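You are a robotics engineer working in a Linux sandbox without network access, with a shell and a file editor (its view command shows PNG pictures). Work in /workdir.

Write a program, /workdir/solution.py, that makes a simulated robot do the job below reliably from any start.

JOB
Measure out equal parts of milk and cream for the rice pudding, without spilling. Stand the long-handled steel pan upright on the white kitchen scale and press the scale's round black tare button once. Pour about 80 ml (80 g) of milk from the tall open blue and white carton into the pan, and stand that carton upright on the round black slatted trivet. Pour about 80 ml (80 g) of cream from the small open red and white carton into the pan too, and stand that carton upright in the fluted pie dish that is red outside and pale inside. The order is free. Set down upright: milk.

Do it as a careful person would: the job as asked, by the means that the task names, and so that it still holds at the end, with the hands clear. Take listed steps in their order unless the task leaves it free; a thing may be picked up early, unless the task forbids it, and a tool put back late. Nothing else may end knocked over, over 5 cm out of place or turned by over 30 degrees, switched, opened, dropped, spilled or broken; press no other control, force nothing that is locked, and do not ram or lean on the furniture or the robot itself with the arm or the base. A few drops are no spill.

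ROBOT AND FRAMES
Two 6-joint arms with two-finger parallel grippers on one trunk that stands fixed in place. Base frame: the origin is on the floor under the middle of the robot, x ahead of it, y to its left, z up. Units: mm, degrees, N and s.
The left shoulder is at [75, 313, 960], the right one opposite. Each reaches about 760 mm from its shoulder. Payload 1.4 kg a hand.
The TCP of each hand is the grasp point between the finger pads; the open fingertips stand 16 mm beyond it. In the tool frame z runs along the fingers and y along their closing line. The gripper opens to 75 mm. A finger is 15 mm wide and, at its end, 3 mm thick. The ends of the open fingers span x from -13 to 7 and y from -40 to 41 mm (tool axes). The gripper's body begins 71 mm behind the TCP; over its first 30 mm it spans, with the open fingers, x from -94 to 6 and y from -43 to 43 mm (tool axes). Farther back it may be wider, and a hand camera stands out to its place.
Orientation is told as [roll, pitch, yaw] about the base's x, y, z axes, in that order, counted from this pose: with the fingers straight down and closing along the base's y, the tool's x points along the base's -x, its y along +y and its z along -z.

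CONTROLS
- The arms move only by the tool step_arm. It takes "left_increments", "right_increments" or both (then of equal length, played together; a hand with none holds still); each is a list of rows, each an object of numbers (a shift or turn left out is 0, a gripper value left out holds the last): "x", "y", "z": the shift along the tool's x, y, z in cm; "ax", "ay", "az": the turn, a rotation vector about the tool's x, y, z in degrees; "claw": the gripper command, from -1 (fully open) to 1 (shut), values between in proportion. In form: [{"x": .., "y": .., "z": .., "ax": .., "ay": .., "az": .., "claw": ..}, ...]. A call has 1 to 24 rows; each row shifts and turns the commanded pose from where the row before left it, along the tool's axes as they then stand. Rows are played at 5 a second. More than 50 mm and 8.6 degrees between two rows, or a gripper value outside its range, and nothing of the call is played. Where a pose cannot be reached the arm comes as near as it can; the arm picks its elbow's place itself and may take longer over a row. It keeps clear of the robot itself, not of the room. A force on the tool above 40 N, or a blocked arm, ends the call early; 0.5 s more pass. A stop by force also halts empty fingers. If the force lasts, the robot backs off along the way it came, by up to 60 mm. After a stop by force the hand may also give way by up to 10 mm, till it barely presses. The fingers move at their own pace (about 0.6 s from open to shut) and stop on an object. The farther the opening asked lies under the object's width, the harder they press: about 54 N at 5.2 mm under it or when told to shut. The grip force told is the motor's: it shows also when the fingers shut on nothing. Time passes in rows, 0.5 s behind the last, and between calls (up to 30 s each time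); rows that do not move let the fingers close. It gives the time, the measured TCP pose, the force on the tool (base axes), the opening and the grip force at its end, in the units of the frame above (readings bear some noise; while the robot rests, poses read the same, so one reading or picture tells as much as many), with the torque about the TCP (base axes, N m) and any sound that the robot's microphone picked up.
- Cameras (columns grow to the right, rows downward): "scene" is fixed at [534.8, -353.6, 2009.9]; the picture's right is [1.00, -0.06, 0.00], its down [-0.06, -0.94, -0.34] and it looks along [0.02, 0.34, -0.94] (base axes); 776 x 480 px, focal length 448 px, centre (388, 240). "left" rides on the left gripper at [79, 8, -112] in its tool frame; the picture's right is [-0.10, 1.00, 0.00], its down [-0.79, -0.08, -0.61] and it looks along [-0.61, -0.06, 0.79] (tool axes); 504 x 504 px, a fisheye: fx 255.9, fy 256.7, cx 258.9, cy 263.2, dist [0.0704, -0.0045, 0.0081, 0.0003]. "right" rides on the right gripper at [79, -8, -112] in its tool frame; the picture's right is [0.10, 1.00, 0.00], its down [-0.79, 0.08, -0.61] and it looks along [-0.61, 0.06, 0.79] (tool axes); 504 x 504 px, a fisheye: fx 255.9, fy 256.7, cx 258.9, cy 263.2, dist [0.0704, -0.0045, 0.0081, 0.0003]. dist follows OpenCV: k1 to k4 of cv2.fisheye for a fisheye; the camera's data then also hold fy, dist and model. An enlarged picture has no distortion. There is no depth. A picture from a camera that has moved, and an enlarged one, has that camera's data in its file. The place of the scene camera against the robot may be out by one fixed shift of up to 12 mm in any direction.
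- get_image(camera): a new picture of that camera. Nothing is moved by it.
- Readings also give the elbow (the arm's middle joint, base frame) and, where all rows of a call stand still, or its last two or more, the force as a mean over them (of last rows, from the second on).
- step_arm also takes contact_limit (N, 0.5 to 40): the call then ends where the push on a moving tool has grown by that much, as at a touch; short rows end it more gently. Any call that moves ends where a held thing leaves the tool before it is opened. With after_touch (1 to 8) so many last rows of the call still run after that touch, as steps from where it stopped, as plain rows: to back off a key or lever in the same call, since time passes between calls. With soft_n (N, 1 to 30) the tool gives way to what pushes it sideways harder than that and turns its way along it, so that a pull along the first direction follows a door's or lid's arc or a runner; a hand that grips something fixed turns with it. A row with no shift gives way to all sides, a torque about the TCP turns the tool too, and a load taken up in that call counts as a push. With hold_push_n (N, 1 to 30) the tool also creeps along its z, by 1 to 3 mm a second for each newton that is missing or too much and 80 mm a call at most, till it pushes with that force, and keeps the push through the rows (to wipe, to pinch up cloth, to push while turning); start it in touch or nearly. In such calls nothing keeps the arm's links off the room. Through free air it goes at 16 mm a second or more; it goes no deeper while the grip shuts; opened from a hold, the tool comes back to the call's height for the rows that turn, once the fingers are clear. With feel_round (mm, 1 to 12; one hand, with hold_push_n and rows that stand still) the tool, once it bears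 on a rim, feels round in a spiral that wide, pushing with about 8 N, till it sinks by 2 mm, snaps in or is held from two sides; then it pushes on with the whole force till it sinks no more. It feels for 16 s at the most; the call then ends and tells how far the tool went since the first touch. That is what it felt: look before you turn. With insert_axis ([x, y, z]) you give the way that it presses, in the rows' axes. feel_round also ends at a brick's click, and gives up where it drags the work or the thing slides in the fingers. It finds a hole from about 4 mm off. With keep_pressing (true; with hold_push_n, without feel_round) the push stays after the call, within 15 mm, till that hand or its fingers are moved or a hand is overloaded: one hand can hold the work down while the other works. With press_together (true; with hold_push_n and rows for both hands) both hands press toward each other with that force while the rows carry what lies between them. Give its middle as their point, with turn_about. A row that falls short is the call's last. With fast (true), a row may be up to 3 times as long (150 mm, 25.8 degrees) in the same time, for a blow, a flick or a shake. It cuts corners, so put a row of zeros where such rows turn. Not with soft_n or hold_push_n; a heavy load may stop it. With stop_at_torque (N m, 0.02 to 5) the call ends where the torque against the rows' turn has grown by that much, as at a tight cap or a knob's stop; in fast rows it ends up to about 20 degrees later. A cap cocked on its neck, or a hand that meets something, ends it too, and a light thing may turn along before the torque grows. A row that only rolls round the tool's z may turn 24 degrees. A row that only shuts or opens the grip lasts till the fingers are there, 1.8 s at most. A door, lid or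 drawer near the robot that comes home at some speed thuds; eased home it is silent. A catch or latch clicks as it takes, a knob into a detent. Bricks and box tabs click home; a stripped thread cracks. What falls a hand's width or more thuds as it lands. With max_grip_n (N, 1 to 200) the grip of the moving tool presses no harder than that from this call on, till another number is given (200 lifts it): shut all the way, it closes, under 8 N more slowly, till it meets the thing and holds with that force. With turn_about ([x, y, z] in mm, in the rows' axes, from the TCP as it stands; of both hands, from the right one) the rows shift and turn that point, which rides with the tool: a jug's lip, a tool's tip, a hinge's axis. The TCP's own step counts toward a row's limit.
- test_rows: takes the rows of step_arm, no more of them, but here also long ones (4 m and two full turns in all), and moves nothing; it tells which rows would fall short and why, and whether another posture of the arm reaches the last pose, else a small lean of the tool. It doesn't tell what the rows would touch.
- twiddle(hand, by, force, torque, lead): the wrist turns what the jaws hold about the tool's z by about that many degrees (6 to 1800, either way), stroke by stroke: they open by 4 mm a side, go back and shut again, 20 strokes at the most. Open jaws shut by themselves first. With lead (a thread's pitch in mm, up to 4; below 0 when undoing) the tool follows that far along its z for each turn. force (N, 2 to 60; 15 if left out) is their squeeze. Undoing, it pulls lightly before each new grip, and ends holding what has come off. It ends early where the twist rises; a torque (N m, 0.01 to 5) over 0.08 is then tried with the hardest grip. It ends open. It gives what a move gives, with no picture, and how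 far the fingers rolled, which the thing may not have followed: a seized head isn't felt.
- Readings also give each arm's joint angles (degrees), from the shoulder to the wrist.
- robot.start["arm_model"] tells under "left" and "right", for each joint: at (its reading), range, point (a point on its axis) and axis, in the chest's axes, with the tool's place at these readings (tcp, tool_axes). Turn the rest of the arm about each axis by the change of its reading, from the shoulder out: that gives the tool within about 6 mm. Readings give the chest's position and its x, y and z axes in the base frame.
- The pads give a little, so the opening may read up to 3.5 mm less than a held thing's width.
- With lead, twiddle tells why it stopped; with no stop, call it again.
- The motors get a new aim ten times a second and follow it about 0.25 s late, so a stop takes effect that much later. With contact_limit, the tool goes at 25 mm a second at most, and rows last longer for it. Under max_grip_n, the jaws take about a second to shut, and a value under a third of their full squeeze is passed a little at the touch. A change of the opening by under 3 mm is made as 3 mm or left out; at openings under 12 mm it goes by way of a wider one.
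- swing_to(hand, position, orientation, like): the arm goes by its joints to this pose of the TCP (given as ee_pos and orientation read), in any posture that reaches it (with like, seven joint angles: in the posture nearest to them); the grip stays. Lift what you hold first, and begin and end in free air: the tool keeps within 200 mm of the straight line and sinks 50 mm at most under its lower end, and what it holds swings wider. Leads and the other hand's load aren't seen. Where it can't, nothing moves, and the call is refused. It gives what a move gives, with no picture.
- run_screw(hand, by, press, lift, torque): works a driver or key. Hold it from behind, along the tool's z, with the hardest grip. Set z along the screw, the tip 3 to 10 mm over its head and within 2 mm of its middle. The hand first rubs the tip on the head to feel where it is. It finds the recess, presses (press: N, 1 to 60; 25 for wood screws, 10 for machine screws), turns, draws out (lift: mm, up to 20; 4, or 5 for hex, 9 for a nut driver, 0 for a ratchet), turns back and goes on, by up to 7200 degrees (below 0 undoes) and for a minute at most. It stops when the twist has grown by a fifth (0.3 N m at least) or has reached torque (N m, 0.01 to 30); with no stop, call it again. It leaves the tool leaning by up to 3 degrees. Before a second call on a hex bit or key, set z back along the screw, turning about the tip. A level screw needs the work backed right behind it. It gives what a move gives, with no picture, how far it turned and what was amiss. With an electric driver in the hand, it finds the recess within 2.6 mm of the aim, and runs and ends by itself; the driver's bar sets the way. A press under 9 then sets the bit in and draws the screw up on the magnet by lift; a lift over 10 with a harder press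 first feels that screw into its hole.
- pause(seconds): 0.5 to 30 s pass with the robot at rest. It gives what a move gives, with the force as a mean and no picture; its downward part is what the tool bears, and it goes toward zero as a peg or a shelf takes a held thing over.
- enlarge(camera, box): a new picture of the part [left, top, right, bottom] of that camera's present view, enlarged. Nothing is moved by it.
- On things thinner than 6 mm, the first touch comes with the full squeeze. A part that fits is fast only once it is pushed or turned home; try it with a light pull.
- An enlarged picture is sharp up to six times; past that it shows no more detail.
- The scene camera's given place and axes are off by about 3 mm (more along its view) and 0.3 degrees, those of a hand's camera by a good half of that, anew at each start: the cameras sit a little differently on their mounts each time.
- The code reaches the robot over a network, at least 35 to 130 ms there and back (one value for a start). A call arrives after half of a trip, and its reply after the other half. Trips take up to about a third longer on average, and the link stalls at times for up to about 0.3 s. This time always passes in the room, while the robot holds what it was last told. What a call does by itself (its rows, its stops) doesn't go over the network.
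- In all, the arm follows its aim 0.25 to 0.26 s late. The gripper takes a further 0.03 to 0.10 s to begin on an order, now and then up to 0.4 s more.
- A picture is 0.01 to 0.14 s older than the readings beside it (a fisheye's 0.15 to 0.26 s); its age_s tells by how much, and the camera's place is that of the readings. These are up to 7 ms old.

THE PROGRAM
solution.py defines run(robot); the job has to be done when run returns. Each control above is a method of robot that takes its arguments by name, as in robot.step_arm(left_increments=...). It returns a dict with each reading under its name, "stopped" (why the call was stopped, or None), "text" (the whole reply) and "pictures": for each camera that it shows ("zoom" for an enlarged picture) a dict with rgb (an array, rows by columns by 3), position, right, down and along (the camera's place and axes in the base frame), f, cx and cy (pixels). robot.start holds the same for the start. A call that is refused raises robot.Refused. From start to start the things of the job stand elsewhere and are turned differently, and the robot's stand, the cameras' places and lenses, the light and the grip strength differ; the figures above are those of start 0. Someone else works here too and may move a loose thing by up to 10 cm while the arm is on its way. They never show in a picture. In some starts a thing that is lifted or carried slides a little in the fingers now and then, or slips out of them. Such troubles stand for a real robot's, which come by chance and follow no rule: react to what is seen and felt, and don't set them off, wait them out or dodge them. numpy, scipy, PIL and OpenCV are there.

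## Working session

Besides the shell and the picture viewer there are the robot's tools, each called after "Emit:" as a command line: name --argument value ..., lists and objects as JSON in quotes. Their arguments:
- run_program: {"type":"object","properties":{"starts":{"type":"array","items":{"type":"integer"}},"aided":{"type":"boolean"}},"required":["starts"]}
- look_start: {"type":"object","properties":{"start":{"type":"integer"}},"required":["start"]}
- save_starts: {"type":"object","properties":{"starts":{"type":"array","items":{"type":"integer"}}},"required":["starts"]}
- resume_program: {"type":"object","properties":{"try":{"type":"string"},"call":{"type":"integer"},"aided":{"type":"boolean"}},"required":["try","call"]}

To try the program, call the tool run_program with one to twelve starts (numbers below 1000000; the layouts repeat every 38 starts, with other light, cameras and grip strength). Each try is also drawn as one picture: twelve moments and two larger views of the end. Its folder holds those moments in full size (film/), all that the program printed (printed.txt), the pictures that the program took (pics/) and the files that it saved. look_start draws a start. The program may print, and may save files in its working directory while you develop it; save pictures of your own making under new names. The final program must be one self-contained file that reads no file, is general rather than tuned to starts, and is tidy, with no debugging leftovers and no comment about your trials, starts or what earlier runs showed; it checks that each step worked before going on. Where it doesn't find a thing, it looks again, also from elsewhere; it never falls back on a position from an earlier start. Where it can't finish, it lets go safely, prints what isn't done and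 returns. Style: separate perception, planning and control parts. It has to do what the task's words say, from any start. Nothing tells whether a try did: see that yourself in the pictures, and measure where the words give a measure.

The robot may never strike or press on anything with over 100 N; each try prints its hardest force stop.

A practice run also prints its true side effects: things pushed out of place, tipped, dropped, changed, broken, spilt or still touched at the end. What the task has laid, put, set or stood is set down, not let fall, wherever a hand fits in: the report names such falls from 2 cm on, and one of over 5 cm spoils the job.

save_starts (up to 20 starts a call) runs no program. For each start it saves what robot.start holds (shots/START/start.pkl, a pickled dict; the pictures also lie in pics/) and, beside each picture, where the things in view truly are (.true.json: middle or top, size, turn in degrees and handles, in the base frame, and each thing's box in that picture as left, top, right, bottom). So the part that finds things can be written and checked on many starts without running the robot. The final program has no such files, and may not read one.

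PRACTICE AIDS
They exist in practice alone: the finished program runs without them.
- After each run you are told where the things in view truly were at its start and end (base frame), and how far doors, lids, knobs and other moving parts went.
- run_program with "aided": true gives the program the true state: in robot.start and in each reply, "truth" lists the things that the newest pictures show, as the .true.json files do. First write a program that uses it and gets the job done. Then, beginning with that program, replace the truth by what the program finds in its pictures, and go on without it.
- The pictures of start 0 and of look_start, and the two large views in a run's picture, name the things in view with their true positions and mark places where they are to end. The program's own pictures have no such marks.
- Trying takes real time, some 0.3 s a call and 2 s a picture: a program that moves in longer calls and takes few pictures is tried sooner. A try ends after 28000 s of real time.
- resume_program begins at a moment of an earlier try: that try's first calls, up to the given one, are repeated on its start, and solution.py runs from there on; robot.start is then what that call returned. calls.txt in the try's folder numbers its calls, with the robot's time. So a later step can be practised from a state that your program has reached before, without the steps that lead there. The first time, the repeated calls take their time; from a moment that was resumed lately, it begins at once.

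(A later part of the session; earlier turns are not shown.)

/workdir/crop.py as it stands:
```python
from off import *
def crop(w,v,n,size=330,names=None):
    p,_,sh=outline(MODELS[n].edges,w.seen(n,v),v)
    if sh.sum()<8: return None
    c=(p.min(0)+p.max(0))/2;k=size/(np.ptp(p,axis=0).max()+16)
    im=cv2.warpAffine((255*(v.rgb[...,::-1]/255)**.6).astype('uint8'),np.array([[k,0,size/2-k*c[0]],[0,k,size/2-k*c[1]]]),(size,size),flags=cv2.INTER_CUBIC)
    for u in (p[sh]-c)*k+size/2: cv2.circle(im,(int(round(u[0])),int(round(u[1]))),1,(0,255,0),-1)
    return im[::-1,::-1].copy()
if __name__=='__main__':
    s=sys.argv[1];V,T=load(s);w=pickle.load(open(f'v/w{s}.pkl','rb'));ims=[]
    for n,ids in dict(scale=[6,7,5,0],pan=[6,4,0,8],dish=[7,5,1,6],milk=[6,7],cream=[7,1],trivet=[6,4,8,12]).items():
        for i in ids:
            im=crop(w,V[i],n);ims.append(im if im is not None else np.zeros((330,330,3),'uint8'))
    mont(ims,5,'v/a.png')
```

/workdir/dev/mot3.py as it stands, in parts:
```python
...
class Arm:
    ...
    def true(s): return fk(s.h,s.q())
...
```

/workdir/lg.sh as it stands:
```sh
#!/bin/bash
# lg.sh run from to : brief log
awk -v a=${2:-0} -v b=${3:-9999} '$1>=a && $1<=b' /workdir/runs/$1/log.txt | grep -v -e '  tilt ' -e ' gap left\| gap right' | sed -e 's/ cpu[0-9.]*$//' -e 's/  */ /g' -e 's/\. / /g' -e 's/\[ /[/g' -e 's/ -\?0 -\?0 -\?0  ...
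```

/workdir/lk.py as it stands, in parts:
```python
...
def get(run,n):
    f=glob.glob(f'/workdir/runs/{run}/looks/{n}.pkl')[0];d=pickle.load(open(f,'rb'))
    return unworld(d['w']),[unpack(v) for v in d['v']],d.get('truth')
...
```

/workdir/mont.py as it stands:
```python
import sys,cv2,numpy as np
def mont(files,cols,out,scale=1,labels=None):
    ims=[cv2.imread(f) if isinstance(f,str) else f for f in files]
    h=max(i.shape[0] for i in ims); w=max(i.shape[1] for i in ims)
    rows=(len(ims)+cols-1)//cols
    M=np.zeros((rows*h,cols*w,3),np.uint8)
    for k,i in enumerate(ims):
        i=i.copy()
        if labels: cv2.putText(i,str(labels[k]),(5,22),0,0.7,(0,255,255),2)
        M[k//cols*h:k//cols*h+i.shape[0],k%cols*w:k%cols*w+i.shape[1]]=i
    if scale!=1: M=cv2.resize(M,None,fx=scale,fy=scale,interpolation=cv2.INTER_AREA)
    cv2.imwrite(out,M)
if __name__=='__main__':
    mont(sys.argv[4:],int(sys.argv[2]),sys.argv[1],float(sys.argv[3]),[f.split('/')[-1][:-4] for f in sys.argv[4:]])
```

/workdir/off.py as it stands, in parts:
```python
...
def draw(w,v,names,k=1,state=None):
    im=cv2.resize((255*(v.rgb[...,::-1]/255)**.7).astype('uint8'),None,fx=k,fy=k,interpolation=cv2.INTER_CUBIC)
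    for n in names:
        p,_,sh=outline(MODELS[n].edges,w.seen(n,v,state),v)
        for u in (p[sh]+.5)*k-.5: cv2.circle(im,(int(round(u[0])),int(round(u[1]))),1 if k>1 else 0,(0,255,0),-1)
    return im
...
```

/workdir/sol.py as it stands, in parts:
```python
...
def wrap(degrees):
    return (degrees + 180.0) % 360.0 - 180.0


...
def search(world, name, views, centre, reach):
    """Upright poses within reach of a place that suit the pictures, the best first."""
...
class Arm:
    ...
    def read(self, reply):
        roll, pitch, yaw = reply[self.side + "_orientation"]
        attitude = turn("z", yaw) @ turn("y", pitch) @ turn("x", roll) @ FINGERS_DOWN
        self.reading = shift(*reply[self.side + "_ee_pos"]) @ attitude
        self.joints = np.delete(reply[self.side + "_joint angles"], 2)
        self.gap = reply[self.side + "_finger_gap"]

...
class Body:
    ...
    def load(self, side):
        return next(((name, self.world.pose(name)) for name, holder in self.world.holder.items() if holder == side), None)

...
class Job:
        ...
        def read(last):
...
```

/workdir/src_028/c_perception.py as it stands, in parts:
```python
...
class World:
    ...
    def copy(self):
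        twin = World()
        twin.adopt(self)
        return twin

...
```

```bash
cd /workdir && W=215 ./lg.sh 028_start115 140 262 | grep -v 'weigh'; echo; W=215 ./lg.sh 028_start125 280 335 | grep -v 'weigh'
```

```text
140 200.3 look dis 70:105 mil 150:114 cre 56:111 sca 116:103 pan 142:88 tri 66:112 
141 203.0 go left [1.1 -0.7 0.8 0.5 0.1 0.1] gap75
143 205.1 trim left off [-1 0.6 0.3] bias [0.2 -0.2 0.2 -0.1 0.3 -0.1] F0.0
146 206.2 look dis 63:101 mil 133:119 cre 56:113 sca 107:100 pan 137:86 tri 59:102 
147 208.0 go left [-0.4 -0.8 -0 -0.1 -0.1 -0.1] gap75
149 210.0 trim left off [0.2 0.3 -1.3] bias [0.2 -0.2 0.2 0.1 0.4 0.1] F0.0
152 211.1 look dis 63:102 mil 133:116 cre 56:105 sca 107:104 pan 137:84 tri 60:104 
153 212.8 go left [-1.1 0.3 0.7 -0.2 -0.1 -0.1] gap75
154 215.5 go left [1.2 -0.8 -0.5 0 0.1 -0.1] gap75
159 220.3 bear left off [0.3 -0.3 0.8] F2.0
160 222.5 go left [0.7 -0.2 0.2 -0.5 0 -0.3] gap66
163 225.6 trim left off [0.6 -0.6 2.7] bias [0.2 -0.2 0.2 0 0.2 -0 ] F2.1
166 226.7 look PRI 0:100 dis 63:101 cre 56:106 sca 90:101 pan 130:99 tri 22:110 Dmil[-0.6 6.4 -32.8 -0.3 -0.1 0.5] Dl[-0.1 0.3 -1.8] held[599 173 914|73 l0.6] F2.1 gap65.8
167 228.8 go left [-0 -0.3 -0.1 -0.1 -0 -0.2] gap66
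168 230.3 bear left off [-0.6 -0.8 -1.7] F0.0
171 236.8 go left [1.8 -1.6 -0.1 -0.2 0.3 -0.3] gap75
171 236.8 !!! Lost milk
171 236.8 FIND milk
174 237.9 look dis 63:101 mil 135:114 cre 56:103 sca 103:96 pan 133:85 tri 46:120 Dmil[-1.3 6.3 0.2 -0 -0 1.1] Dl[1.1 -1.3 1.4]
174 237.9 route left (523 196 1056|-18 6 -0) (485 197 1107|-12 54 0)
179 247.0 look dis 113:99 mil 153:109 cre 56:108 sca 173:104 pan 165:109 tri 104:119 Dtri[2.1 1.4 -0.1 0 0 0.1] Dl[1.5 1.4 0.1]
179 247.0 route left (486 199 1107|-11 54 1) (554 285 1066|-30 45 0) (592 298 1049|-35 42 0)
183 251.4 look dis 87:105 mil 139:109 cre 66:106 sca 139:100 pan 146:119 tri 88:111 Dtri[-1.8 -1 0.1 -0 0 0.1]
187 254.6 look dis 76:101 mil 128:117 cre 63:99 sca 113:98 pan 120:114 tri 82:99 
187 254.6 found mil 282:113/112/111
187 254.6 TAKE milk
187 254.6 grip 7.4 left (0 4 115|-90 6 0)
187 254.6 PARK right
187 254.6 route left (592 298 1050|-35 42 0) (556 290 1060|-32 31 0) (497 203 1026|-16 6 0)
191 262.4 look dis 63:100 mil 149:115 cre 56:106 sca 121:99 pan 136:118 tri 78:118 
195 268.8 look dis 69:100 mil 151:107 cre 56:109 sca 114:96 pan 142:96 tri 65:122 
196 271.6 go left [3 -1.2 -0.2 -0 0.3 -0.1] gap75
198 273.6 trim left off [0.4 0.6 0.2] bias [0.1 -0.1 0.2 -0.4 0 -0 ] F0.0
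201 274.7 look dis 63:104 mil 133:111 cre 56:107 sca 107:99 pan 139:89 tri 58:115 
202 276.4 go left [1.7 0.9 0.2 0.1 0 -0.1] gap75
204 278.5 trim left off [0.5 0.7 4 ] bias [0.3 -0.3 0.1 -0.4 0.3 -0.2] F0.0
207 279.6 look dis 63:103 mil 137:115 cre 56:107 sca 106:98 pan 137:81 tri 57:106 
208 281.3 go left [-4.3 0.6 -0.7 0.2 -0.7 0.1] gap75
209 283.9 go left [-5 -1 0.5 0.1 -0.8 0.2] gap75
214 288.6 bear left off [1.5 -1 6.5] F2.0
215 291.3 go left [-8.7 -0.6 0.1 -0.1 -1.3 -0.1] gap66
218 294.3 trim left off [0.7 -0.6 5.1] bias [0.3 0.1 0.2 -0.1 0.3 -0.1] F1.0
221 295.4 look PRI 0:100 dis 63:104 cre 56:112 sca 84:97 pan 129:103 tri 22:102 Dmil[-1.6 5.9 -45.4 -0.3 0.4 0.5] held[592 174 899|74 l0.5] F1.0 gap65.5
222 297.2 go left [-4.8 0.1 0.3 -0.1 -1 0.2] gap66
223 298.7 bear left off [0.7 -1 5.2] F0.0
226 304.7 go left [1.6 -0.2 -0 0.2 -0.1 0.1] gap75
226 304.7 !!! Lost milk
226 304.7 FIND milk
229 305.9 look dis 63:104 mil 130:114 cre 56:114 sca 99:96 pan 145:108 tri 37:106 Dmil[-0.5 7.4 0.3 -0 -0 1 ] Dl[0.8 -1.3 0 ]
229 305.9 route left (517 194 1072|-17 5 0) (478 198 1107|-12 54 0)
234 314.6 look dis 113:101 mil 153:116 cre 56:107 sca 171:103 pan 161:113 tri 103:106 Dtri[2.4 0.9 -0.1 0 0 0.2] Dl[0.8 1.3 0 ]
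234 314.6 route left (478 200 1107|-11 54 0) (519 294 1107|-11 54 -0)
238 318.4 look dis 92:104 mil 132:117 cre 56:110 sca 123:101 pan 157:108 tri 110:117 
238 318.4 found mil 287:114/115/114
238 318.4 TAKE milk
238 318.4 grip 7.4 left (0 4 115|-90 6 0)
238 318.4 PARK right
238 318.4 route left (519 294 1108|-11 54 0) (490 201 1026|-15 6 0)
243 331.6 look dis 70:100 mil 151:107 cre 56:104 sca 117:96 pan 140:95 tri 71:109 
244 334.5 go left [4.1 -1.2 0 0.1 0.3 -0.2] gap75
246 336.6 trim left off [-0.1 -1.2 -0.8] bias [0.3 0.1 0.1 -0.3 0.3 -0.1] F0.0
249 337.7 look dis 63:104 mil 132:117 cre 56:104 sca 107:98 pan 136:93 tri 57:120 
250 339.4 go left [0.7 -0.8 -0.1 0.2 -0.3 -0.1] gap75
252 341.5 trim left off [0.4 -3.3 4.4] bias [0.3 -0.2 -0.2 -0.1 0.1 -0.1] F0.0
255 342.6 look dis 63:103 mil 125:111 cre 56:107 sca 107:100 pan 138:92 tri 56:124 
256 344.4 go left [-5.6 -1.7 0.6 0.5 -0.8 0 ] gap75
257 347.1 go left [-2.9 -2 0.8 0.3 -0.5 -0.1] gap75
262 351.7 bear left off [1.4 -1.9 4.4] F2.0

281 321.1 trim left off [0.1 -0.6 1.9] bias [0.1 -0.2 0.2 -0.1 -0 0 ] F1.4
284 322.2 look PRI 0:100 dis 64:96 cre 27:108 sca 102:108 pan 160:112 tri 21:105 Dmil[-0 -17.9 2.5 -9 0.4 0.5] held[572 22 955|81 l9.0] F1.4 gap68.1
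284 322.2 LEAVE milk trivet [595 246 918|60 l0.5]
284 322.2 route left (552 26 1068|-9 10 0) (593 247 1064|-31 19 0)
288 328.6 look PRI 0:100 dis 65:87 cre 27:113 sca 129:104 pan 163:104 tri 45:87 held[595 244 950|60 l0.4] F1.4 gap68.1
289 330.8 go left [-0.2 -1.1 -0.1 -0.1 -0 -0 ] gap68
291 332.9 trim left off [0 -0.2 1.2] bias [-0.1 -0 -0.1 -0 -0.5 0 ] F1.4
294 334.0 look PRI 0:100 dis 65:92 cre 27:113 sca 130:105 pan 163:107 tri 44:94 Dtri[-1.7 1 -0] held[595 246 940|59 l0.2] F1.4 gap68.1
295 336.0 go left [1.5 -0.7 0.5 0.4 0.1 -0.1] gap68
296 338.1 go left [-6.9 0.6 -1.7 0.2 -1.1 0.6] gap68
297 339.7 bear left off [0.9 1.1 5.7] F-0.3
300 345.9 go left [-2.9 -0.2 -0.3 0.3 -0.3 -0.1] gap75
307 352.6 !!! Lost milk
307 352.6 look dis 64:92 mil 114:68/107/98/86/85 cre 42:115 sca 147:104 pan 167:109 tri 67:78/111/111 dis 64:88 mil 108:71/111/99/87/81 cre 42:115 sca 147:103 pan 167:109 tri 67:91 Dmil[1.3 -15 -0.1 0 0 20.1] Dl[0.3
307 352.6 FIND milk
310 355.3 look dis 64:89 mil 123:108 cre 42:113 sca 146:106 pan 167:109 tri 67:80/106/107 Dtri[-4.5 -8.3 -0 0 -0.4 0 ]
310 355.3 route left (523 291 1064|-31 17 1) (545 314 1067|-48 42 0)
314 362.4 look dis 68:87 mil 100:112 cre 59:105 sca 156:105 pan 160:110 tri 93:87 Dl[0.9 1.9 -0.1]
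314 362.4 route left (546 316 1067|-48 42 0) (515 284 1037|-24 55 0)
318 366.9 look dis 81:92 mil 80:116 cre 36:109 sca 167:104 pan 169:119 tri 94:114 
318 366.9 found mil 144:44/112/111
318 366.9 TAKE cream
318 366.9 grip 8.2 right (0 4 78|-90 22 0)
318 366.9 PARK left
318 366.9 route left (514 285 1036|-24 55 0) (276 265 1180|-9 51 -1)
322 376.3 look dis 97:92 mil 82:102 cre 64:107 sca 162:107 pan 159:109 tri 69:91 Dtri[3.3 0.6 0.1]
322 376.3 route right (474 -262 1092|47 48 -0) (441 -328 1098|-15 22 -0)
326 382.6 look dis 87:97 mil 67:96 cre 74:90 sca 82:101 pan 110:102 tri 44:100 Ddis[-2.3 -1.6 0] Dcre[1.2 2.7 0.2 0 -0 -0.5] Dpan[-2.1 1.6 -0 0 0 -0.2]
327 385.4 go right [0.9 1 1.3 0.1 0.2 -0.1] gap75
329 387.5 trim right off [0.8 -1 -3.1] bias [0 0.1 0.3 -0.3 0.1 -0 ] F0.0
332 388.6 look dis 57:101 mil 67:106 cre 82:106 sca 86:102 pan 108:102 tri 44:108 Ddis[-1.8 -0.9 0.1]
333 390.5 go right [-1.8 -0.4 0.3 0.3 -0.5 0.2] gap75
335 392.6 trim right off [-0.8 -0.7 -1.4] bias [0 0.1 0.3 0.1 0 -0 ] F0.0
```

```bash
cd /workdir && W=180 ./lg.sh 028_start131 286 352 | grep ' go \| gap \|bear\|trim'; grep ' gap left 0' runs/028_start131/log.txt; grep 'held' runs/028_start131/log.txt | sed 's/.*held/held/' | tr '\n' ';' | cut -c1-1500; ls runs/028_start131/looks | tr '\n' ' ' | cut -c400-800; cat lk.py
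```

```text
290 317.7 go left [-2.5 2.9 -0.3 -0.3 -0.1 0.2] gap63
292 319.7 trim left off [0.1 -0 -1.2] bias [0.2 -0.1 0.8 0.2 0.4 0.1] F2.2
296 323.4 go left [2.3 0.8 -0.6 -0.2 0.1 -0.1] gap63
297 325.4 go left [1.7 -0.8 0.2 -0.1 0.1 -0.3] gap63
298 327.0 bear left off [-0.4 -0 -4 ] F-0.3
301 333.5 go left [6.9 -1.2 0.9 -0.1 0.6 -1 ] gap75
329 373.1 go left [5.6 1.3 -0.6 -0 0.6 0.7] gap75
331 375.1 trim left off [-1.5 1.7 -4.5] bias [0.2 -0.1 0.5 -0.4 0.4 0.1] F0.0
335 377.8 go left [5.2 1.9 -0.3 -0.3 0.1 0.4] gap75
337 379.8 trim left off [0.8 -1.9 3.2] bias [0.3 -0.1 -0.2 -0.1 0.4 0.3] F0.0
341 382.5 go left [-3.2 -1.8 -0.2 0.1 -0.2 -0.7] gap75
342 385.1 go left [-2.9 1.8 -5 -1.1 0.2 0.1] gap75
345 392.3 go left [3.8 -0.8 -0.5 0.1 0.4 0.5] gap75
 51  80.2   gap left 0.0 6.8
159 215.1   gap left 0.0 70.7
343 386.9   gap left 0.0 72.5
385 442.6   gap left 0.0 69.8
held[471 251 947|86 l1.1] F4.0 gap6.8 cpu1.0;held[371 23 949|47 l0.5] F4.0 gap6.8 cpu0.9;held[356 -58 941|34 l0.5] F4.0 gap6.8 cpu0.9;held[392 -64 954|21 l1.3] F4.0 gap6.8 cpu0.8;held[581 -14 951|3 l1.6] F4.0 gap6.8 cpu1.0;held[576 -12 930|1 l0.9] F4.3 gap6.5 cpu1.0;held[601 124 940|-1 l0.3] F2.3 gap70.1 cpu0.6;held[602 124 941|-1 l0.3] F2.3 gap70.1 cpu1.0;held[594 125 953|-36 l0.2] F2.3 gap70.1 cpu0.7;held[621 188 970|-28 l46.7] F2.5 gap67.6 cpu0.7;held[594 128 953|-35 l0.2] F2.1 gap63.2 cpu1.3;held[609 342 952|-33 l0.3] F2.1 gap63.2 cpu1.0;held[599 340 935|-33 l1.3] F2.2 gap62.9 cpu1.3;held[620 278 965|29 l0.2] F0.9 gap69.4 cpu0.5;held[602 337 949|4 l0.3] F0.9 gap69.4 cpu0.5;held[602 335 942|4 l0.2] F0.9 gap69.4 cpu0.6;held[381 -201 951|49 l0.6] F1.8 gap53.9 cpu0.8;held[382 -202 951|49 l0.8] F1.8 gap53.9 cpu0.7;held[622 -152 961|49 l0.3] F1.8 gap53.6 cpu0.6;held[621 -148 1015|39 l48.0] F1.9 gap53.6 cpu0.7;held[627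 -152 956|48 l0.4] F1.2 gap53.3 cpu0.6;held[626 -152 959|48 l0.5] F1.2 gap53.3 cpu0.6;held[624 -147 1022|40 l47.6] F1.1 gap53.3 cpu0.9;held[623 -150 959|48 l0.8] F1.2 gap53.3 cpu0.6;held[637 -175 973|38 l0.5] F1.2 gap53.3 cpu0.6;held[710 -268 969|-24 l0.8] F1.2 gap53.3 cpu0.5;held[711 -266 931|-24 l0.2] F0.9 gap53.3 cpu0.5;
94z.pkl 196z.pkl 198z.pkl 200z.pkl 202z.pkl 204z.pkl 206z.pkl 208z.pkl 210z.pkl 212z.pkl 214z.pkl 216z.pkl 218z.pkl 220z.pkl 222z.pkl 224z.pkl 226z.pkl 228z.pkl 230z.pkl 232z.pkl 234z.pkl 236z.pkl 238z.pkl 240z.pkl 242z.pkl 244z.pkl 246z.pkl 248z.pkl 250z.pkl 252z.pkl 254z.pkl 256z.pkl 258z.pkl 260z.pkl 262z.pkl 264z.pkl 266z.pkl 268z.pkl 270z.pkl 272z.pkl 274z.pkl 277z.pkl 285.pkl 285s.pkl 289.pkl
"""look at recorded looks"""
import sys;sys.path.insert(0,'/workdir/dev')
from wrap import *
from off import draw
from crop import crop
from mont import mont
import glob
def get(run,n):
    f=glob.glob(f'/workdir/runs/{run}/looks/{n}.pkl')[0];d=pickle.load(open(f,'rb'))
    return unworld(d['w']),[unpack(v) for v in d['v']],d.get('truth')
def looks(run): return sorted(f.split('/')[-1][:-4] for f in glob.glob(f'/workdir/runs/{run}/looks/???.pkl'))
if __name__=='__main__':
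    run=sys.argv[1];ims=[]
    for a in sys.argv[2:]:
        n,*rest=a.split(':');w,V,T=get(run,n)
        for v in V:
            if rest and rest[0] and v.side[0] not in rest[0]: continue
            if len(rest)>1:
                im=crop(w,v,rest[1],400)
                if im is None: continue
            else: im=draw(w,v,list(w.anchor))[::-1,::-1].copy()
            cv2.putText(im,n+v.side[0],(5,20),0,.6,(0,255,255),2);ims.append(im)
    mont(ims,min(len(ims),3),'v/a.png')
```

```bash
cd /workdir && cat > g6.py <<'EOF'
import glob,re,json,sys,os
from sol import *
rows=[]
for d in sorted(glob.glob('runs/019_start*')+glob.glob('runs/023_start*')+glob.glob('runs/024_start*')+glob.glob('runs/028_start*')):
    n=int(d.split('start')[1]);lay=n%38
    ts=sum([json.load(open(f'shots/{lay}/pics/000_{c}.true.json'))['things'] for c in('scene','left','right')],[])
    L=open(d+'/log.txt').read().split('\n')
    for name,tn in (('milk','milk carton'),('cream','heavy cream carton')):
        yaw=[t for t in ts if t['name']==tn][0];yaw=yaw.get('turn',yaw.get('yaw',yaw.get('turned')))
        i=[k for k,l in enumerate(L) if 'TAKE '+name in l]
        if not i: continue
        i=i[0];g=L[i+1];end=[k for k,l in enumerate(L) if k>i and ('LEAVE '+name in l or 'Lost' in l)][0]
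        gap0=[float(l.split()[-1]) for l in L[i:end] if re.search(r'gap (left|right) 0.0 ',l)]
        gaps=[float(x) for l in L[i:end+12] if ' held[' in l for x in re.findall(r' gap([\d.]+)',l)]
        k=[k for k in range(i,end) if re.search(r'gap (left|right) 0.0 ',L[k])]
        if not k: continue
        r=[l for l in L[i:k[0]] if 'route' in l][-1];hy=float(r.split('|')[-1].split()[0])
        rows.append((name,abs(wrap(2*(hy-yaw))/2).round(),d[5:],g.split('grip')[1].split(None,2)[2],gap0,gaps))
for r in sorted(rows,key=lambda r:(r[0],r[1]>45,r[4])): print(*r)
EOF
python - <<'EOF'
import json;print(json.load(open('/workdir/shots/0/pics/000_scene.true.json'))['things'][3])
EOF
python g6.py | cut -c1-150
```

```text
{'name': 'milk carton', 'centre': [633.0, 146.0, 1016.0], 'size': [69.0, 69.0, 233.0], 'yaw': -35.0, 'tilt': 0, 'foot_top_z': [900.0, 1133.0], 'box': [396, 147, 439, 221]}Traceback (most recent call last):
  File "/workdir/g6.py", line 18, in <module>
    rows.append((name,abs(wrap(2*(hy-yaw))/2).round(),d[5:],g.split('grip')[1].split(None,2)[2],gap0,gaps))
                      ^^^^^^^^^^^^^^^^^^^^^^^^^^^^^
AttributeError: 'float' object has no attribute 'round'
```

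```bash
cd /workdir && sed -i 's/abs(wrap(2\*(hy-yaw))\/2).round()/round(abs(wrap(2*(hy-yaw))\/2))/' g6.py && python g6.py | cut -c1-150 | grep milk
```

```text
Traceback (most recent call last):
  File "/workdir/g6.py", line 12, in <module>
    i=i[0];g=L[i+1];end=[k for k,l in enumerate(L) if k>i and ('LEAVE '+name in l or 'Lost' in l)][0]
                        ~~~~~~~~~~~~~~~~~~~~~~~~~~~~~~~~~~~~~~~~~~~~~~~~~~~~~~~~~~~~~~~~~~~~~~~~~~^^^
IndexError: list index out of range
```

```bash
cd /workdir && sed -i "s/or 'Lost' in l)\]\[0\]/or 'Lost' in l or 'END' in l)][0]/" g6.py && python g6.py | cut -c1-150 | grep milk
```

```text
Traceback (most recent call last):
  File "/workdir/g6.py", line 18, in <module>
    rows.append((name,round(abs(wrap(2*(hy-yaw))/2)),d[5:],g.split('grip')[1].split(None,2)[2],gap0,gaps))
                                                           ~~~~~~~~~~~~~~~~~~~~~~~~~~~~~~~~^^^
IndexError: list index out of range
```

```bash
cd /workdir && sed -i "s/g.split('grip')\[1\].split(None,2)\[2\]/g.split('(')[-1]/" g6.py && python g6.py | cut -c1-150 | grep milk
```

```text
milk 1 019_start52 0 4 115|-90 6 0) [58.5] []
milk 1 023_start67 -4 0 115|0 6 0) [62.7] [62.7, 62.7, 62.7, 62.7, 62.4, 62.4, 62.4]
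milk 2 028_start141 -4 0 115|0 6 0) [64.4] [64.4, 64.4, 64.4, 64.4, 64.4, 64.0, 64.0, 64.0, 64.0, 64.0]
milk 3 023_start18 -4 0 130|0 6 0) [65.3] [65.3, 65.3, 65.3, 65.3, 65.3, 65.3, 65.3]
milk 1 023_start32 0 4 115|-90 6 0) [65.5] [65.5, 65.5, 65.5, 65.5, 65.5, 65.5]
milk 1 024_start56 -4 0 115|0 6 0) [65.5] [65.5, 65.5, 65.5, 65.5, 65.5, 65.5, 65.5]
milk 1 024_start70 0 4 115|-90 6 0) [65.7] [65.7, 65.7, 65.7, 65.7, 65.6, 65.6, 65.6]
milk 1 028_start108 0 4 115|-90 6 0) [65.7] [65.7, 65.7, 65.7, 65.7, 65.7, 65.7, 65.7]
milk 1 019_start44 0 4 115|-90 6 0) [65.8] [65.8, 65.8, 65.8, 65.8, 65.8, 65.8, 65.8]
milk 2 024_start34 0 4 115|-90 6 0) [66.1] [66.1, 66.1, 66.1, 66.1, 66.1, 66.1, 66.1]
milk 0 028_start123 -4 0 115|0 6 0) [66.1] [66.1, 66.1, 66.1, 66.1, 65.8, 65.8, 65.8]
milk 1 024_start61 -4 0 130|0 6 0) [66.2] [66.2, 66.2, 66.2, 66.2, 66.1, 66.1, 66.1]
milk 0 019_start50 -4 0 115|0 6 0) [66.3] [66.3, 66.3, 66.3, 66.3, 66.3, 66.3, 66.3, 66.3, 66.3, 66.3]
milk 0 019_start53 -4 0 115|0 6 0) [66.3] [66.3, 66.3, 66.3, 66.3, 66.3, 66.3, 66.3]
milk 1 023_start19 0 4 115|-90 6 0) [66.3] [66.3, 66.3, 66.3, 66.3, 66.3, 66.3, 66.3]
milk 1 023_start23 -4 0 130|0 6 0) [66.3] [66.3, 66.3, 66.3, 66.3, 66.3]
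milk 2 028_start114 0 4 115|-90 6 0) [66.3] [66.3, 66.3, 66.3, 66.3, 66.3, 66.3, 66.3, 66.3]
milk 1 019_start0 0 4 115|-90 6 0) [66.4] [66.4, 66.4, 66.4, 66.4, 66.4, 66.4, 66.4, 66.1, 66.1, 66.1]
milk 1 024_start33 0 4 115|-90 6 0) [66.4] [66.4, 66.4, 66.4, 66.4, 66.4, 66.4, 66.4, 66.4]
milk 1 019_start43 -4 0 115|0 6 0) [66.5] [66.5, 66.5, 66.5, 66.5, 66.1, 66.1, 66.1]
milk 0 019_start7 -4 0 115|0 6 0) [66.5] [66.5, 66.5, 66.5, 66.5, 66.2, 66.2, 66.2]
milk 1 028_start102 0 4 115|-90 6 0) [66.5] [66.5, 66.5, 66.5, 66.5, 66.5, 66.5, 66.5, 66.5]
milk 0 028_start115 0 4 115|-90 6 0) [66.5] [65.8]
milk 0 028_start150 -4 0 115|0 6 0) [66.5] [66.5, 66.5, 66.5, 66.5, 66.1, 66.1, 66.1]
milk 2 028_start152 0 4 115|-90 6 0) [66.5] [66.5, 66.5, 66.5, 66.5, 66.5, 66.5, 66.5, 66.5]
milk 2 023_start26 0 4 115|-90 6 0) [66.6] [66.2]
milk 0 024_start42 -4 0 115|0 6 0) [66.6] [66.6, 66.6, 66.6, 66.6, 66.6, 66.4, 66.4, 66.4, 66.4]
milk 2 023_start20 0 4 115|-90 6 0) [66.8] [66.8, 66.8, 66.8, 66.8, 66.5, 66.5, 66.5]
milk 1 028_start131 -4 0 115|0 6 0) [70.7] [70.1, 70.1, 70.1, 67.6, 63.2, 63.2, 62.9]
milk 90 019_start46 -4 0 115|0 6 0) [63.6] [63.6, 63.6, 63.6, 63.6, 63.6, 63.6, 63.6, 63.6]
milk 89 019_start40 0 4 115|-90 6 0) [65.1] [65.1, 65.1, 65.1, 65.1, 64.9, 64.9, 64.9]
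milk 87 028_start117 -4 0 130|0 6 0) [65.2] [65.2, 65.2, 65.2, 65.2, 65.2, 65.2, 65.2]
milk 89 024_start54 0 4 115|-90 6 0) [66.2] [66.2, 66.2, 66.2, 66.2, 66.2, 66.2, 66.2, 66.2]
milk 89 028_start127 -4 0 130|0 6 0) [66.2] [66.2, 66.2, 66.2, 66.2, 66.2, 66.2, 66.2]
milk 89 023_start22 0 4 115|-90 6 0) [66.4] [66.4, 66.4, 66.4, 66.4, 66.2, 66.2, 66.2]
milk 88 023_start31 -4 0 115|0 6 0) [66.4] [66.4, 66.4, 66.4, 66.4, 66.2, 66.2, 66.2]
milk 89 024_start35 -4 0 115|0 6 0) [66.4] [66.4, 66.4, 66.4, 66.4, 66.4, 66.4, 66.4]
milk 89 024_start37 0 4 130|-90 6 0) [66.4] [66.4, 66.4, 66.4, 66.4, 66.4, 66.4, 66.4]
milk 89 019_start48 0 4 115|-90 6 0) [66.5] [66.5, 66.5, 66.5, 66.5, 66.5, 66.5, 66.5]
milk 90 023_start28 -4 0 115|0 6 0) [66.5] [66.5, 66.5, 66.5, 66.5, 66.2, 66.2, 66.2]
milk 90 019_start16 0 4 115|-90 6 0) [66.6] [66.2, 66.2, 66.2, 65.9, 65.9, 65.9, 65.9, 65.9, 65.9, 65.9, 65.9]
milk 90 023_start21 -4 0 115|0 6 0) [66.6] [66.6, 66.6, 66.6, 66.6, 66.6, 66.5, 66.5, 66.5]
milk 90 023_start24 -4 0 115|0 6 0) [66.6] [66.6, 66.6, 66.6, 66.6, 66.6, 66.6, 66.6]
milk 88 024_start68 0 4 115|-90 6 0) [66.6] [66.6, 66.6, 66.6, 66.6, 66.4, 66.4, 66.4]
milk 89 019_start30 0 4 115|-90 6 0) [66.7] [66.7, 66.7, 66.5, 66.5, 66.3, 66.3, 66.3]
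milk 87 024_start63 0 4 115|-90 6 0) [67.0] [67.0, 67.0, 67.0, 66.8, 66.7, 66.7, 66.7]
milk 88 028_start125 0 4 115|-90 6 0) [70.8] [70.8, 70.8, 70.8, 70.5, 68.1, 68.1, 68.1]
```

```bash
cd /workdir && W=180 ./lg.sh 028_start131 135 172 | grep -v weigh; W=180 ./lg.sh 028_start125 135 172 | grep -v weigh; ls runs/028_start131/looks | grep -v z | tr '\n' ' ' | cut -c200-420
```

```text
135 184.0 look dis 98:112 mil 108:115 cre 102:105 sca 129:103 pan 128:106 tri 83:120 
136 186.7 route left (288 266 1178|-7 51 3) (497 126 1026|-1 6 0)
140 191.9 look dis 89:113 mil 130:116 cre 59:105 sca 157:104 pan 159:103 tri 97:82 
144 198.3 look dis 57:112 mil 140:96 cre 59:108 sca 106:100 pan 125:101 tri 68:110 Dtri[-1.5 -1.7 -0.2 0 0 -0.1]
145 201.1 go left [3.6 0.8 -1.6 0.1 0.5 0 ] gap75
147 203.1 trim left off [0.7 0.4 1.8] bias [0 -0.2 0.1 -0.1 0 0.1] F0.0
150 204.2 look dis 52:114 mil 122:101 cre 59:106 sca 96:105 pan 120:93 tri 52:111 Dtri[-1.8 0.9 -0.1 0 0 -0.2] Dl[-0.6 -1.3 -1 ]
151 205.9 go left [-0.5 1.2 -0.3 0.1 -0.2 -0 ] gap75
153 207.9 trim left off [-0.4 -1.2 1 ] bias [0.2 -0.2 -0.2 0.5 0.2 0.3] F0.0
156 209.0 look dis 53:114 mil 120:111 cre 59:105 sca 94:100 pan 119:91 tri 50:114 
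157 210.7 go left [4.2 -0.2 -1.3 0 1 0 ] gap75
158 213.3 go left [-3.8 4 -0.6 -1 -0.5 -0.2] gap75
163 217.8 bear left off [1.1 2.3 5.5] F2.0
164 220.0 go left [0.3 1.3 0.1 -0.1 0.4 0.3] gap70
165 221.0 trim left off [0.3 0.4 1.6] bias [0.2 -0.2 0.1 0.3 0.2 0.3] F2.3
168 222.1 look PRI 0:100 dis 53:114 cre 59:113 sca 76:103 pan 125:92 tri 27:117 held[601 124 940|-1 l0.3] F2.3 gap70.1
168 222.1 POUR milk [264 60.2 66 ] 130.0
168 222.1 route right (292 -255 1174|13 51 3) (516 -158 1134|59 30 0)
172 227.7 look PRI 0:100 dis 29:67/71/18/18/18/18/18 cre 0:0 sca 98:95 pan 167:92 tri 22:98 held[602 124 941|-1 l0.3] F2.3 gap70.1
135 191.6 look dis 89:105 mil 108:117 cre 92:99 sca 138:100 pan 135:95 tri 81:118 
136 194.6 route left (275 264 1181|-10 51 -1) (509 138 1026|-31 6 -0)
140 200.0 look dis 84:108 mil 138:117 cre 83:95 sca 150:98 pan 155:99 tri 101:84 Dl[0.1 0.3 -1.6]
144 206.7 look dis 60:105 mil 145:116 cre 73:108 sca 133:97 pan 143:89 tri 66:100 Dtri[-0.9 1.9 -0.1 0 0 -0.1]
145 209.6 go left [0.9 0.1 1.2 0.1 0.2 -0.3] gap75
147 211.7 trim left off [-0.2 -0.2 0.2] bias [0 -0.3 0.3 -0.2 0.2 -0.2] F0.0
150 212.8 look dis 62:104 mil 129:119 cre 55:102 sca 116:96 pan 146:73/82/76 tri 58:102 Dpan[-0.3 -0.9 -0.1 -0 -0 5.4] Dtri[-2.3 1.3 0]
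151 215.4 go left [-3.3 0.1 0.1 -0.2 -0.6 0.2] gap75
153 217.7 trim left off [0 0.5 -1.8] bias [-0.2 -0.1 0.3 -0 -0.1 -0.2] F0.0
156 218.8 look dis 60:105 mil 124:118 cre 55:102 sca 116:94 pan 148:91 tri 58:93 
157 220.7 go left [2.3 0.2 0.1 0 0.3 -0.3] gap75
158 223.3 go left [-2.3 -3 -1 0.7 -0.4 -0.1] gap75
163 228.1 bear left off [-0.6 -1.9 3.7] F2.0
164 230.4 go left [4.2 -0.5 1.4 0.2 0.5 -0.2] gap71
167 233.5 trim left off [-0.2 -0.5 3.1] bias [-0.2 -0.5 0.3 -0.1 0.1 -0.2] F2.0
170 234.7 look PRI 0:100 dis 57:104 cre 55:102 sca 89:96 pan 122:116 tri 28:116 Dl[-0.1 0.6 -2.2] held[597 85 944|62 l0.6] F2.0 gap70.8
170 234.7 POUR milk [276 164.9 66 ] 123.0
170 234.7 route right (284 -252 1185|9 49 -2) (473 -262 1092|47 48 -0)
.pkl 114.pkl 120.pkl 130.pkl 131s.pkl 135.pkl 140.pkl 144.pkl 150.pkl 156.pkl 162.pkl 168.pkl 168s.pkl 172.pkl 177.pkl 182.pkl 285.pkl 285s.pkl 289.pkl 295.pkl 304.pkl 308.pkl 311.pkl 316.pkl 320.pkl 320s.pkl 324.pkl 328.
```

```bash
cd /workdir && python - <<'EOF'
from lk import *
ims=[]
for run,ns in (('028_start131',('156','162','168','295','304','340')),):
    for n in ns:
        w,V,T=get(run,n);v=V[0]
        im=draw(w,v,['milk'])[::-1,::-1].copy();im=cv2.resize(im,(504,504));cv2.putText(im,n,(5,20),0,.6,(0,255,255),2);ims.append(im)
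mont(ims,3,'v/a.png')
EOF
```

```text
(no output)
```

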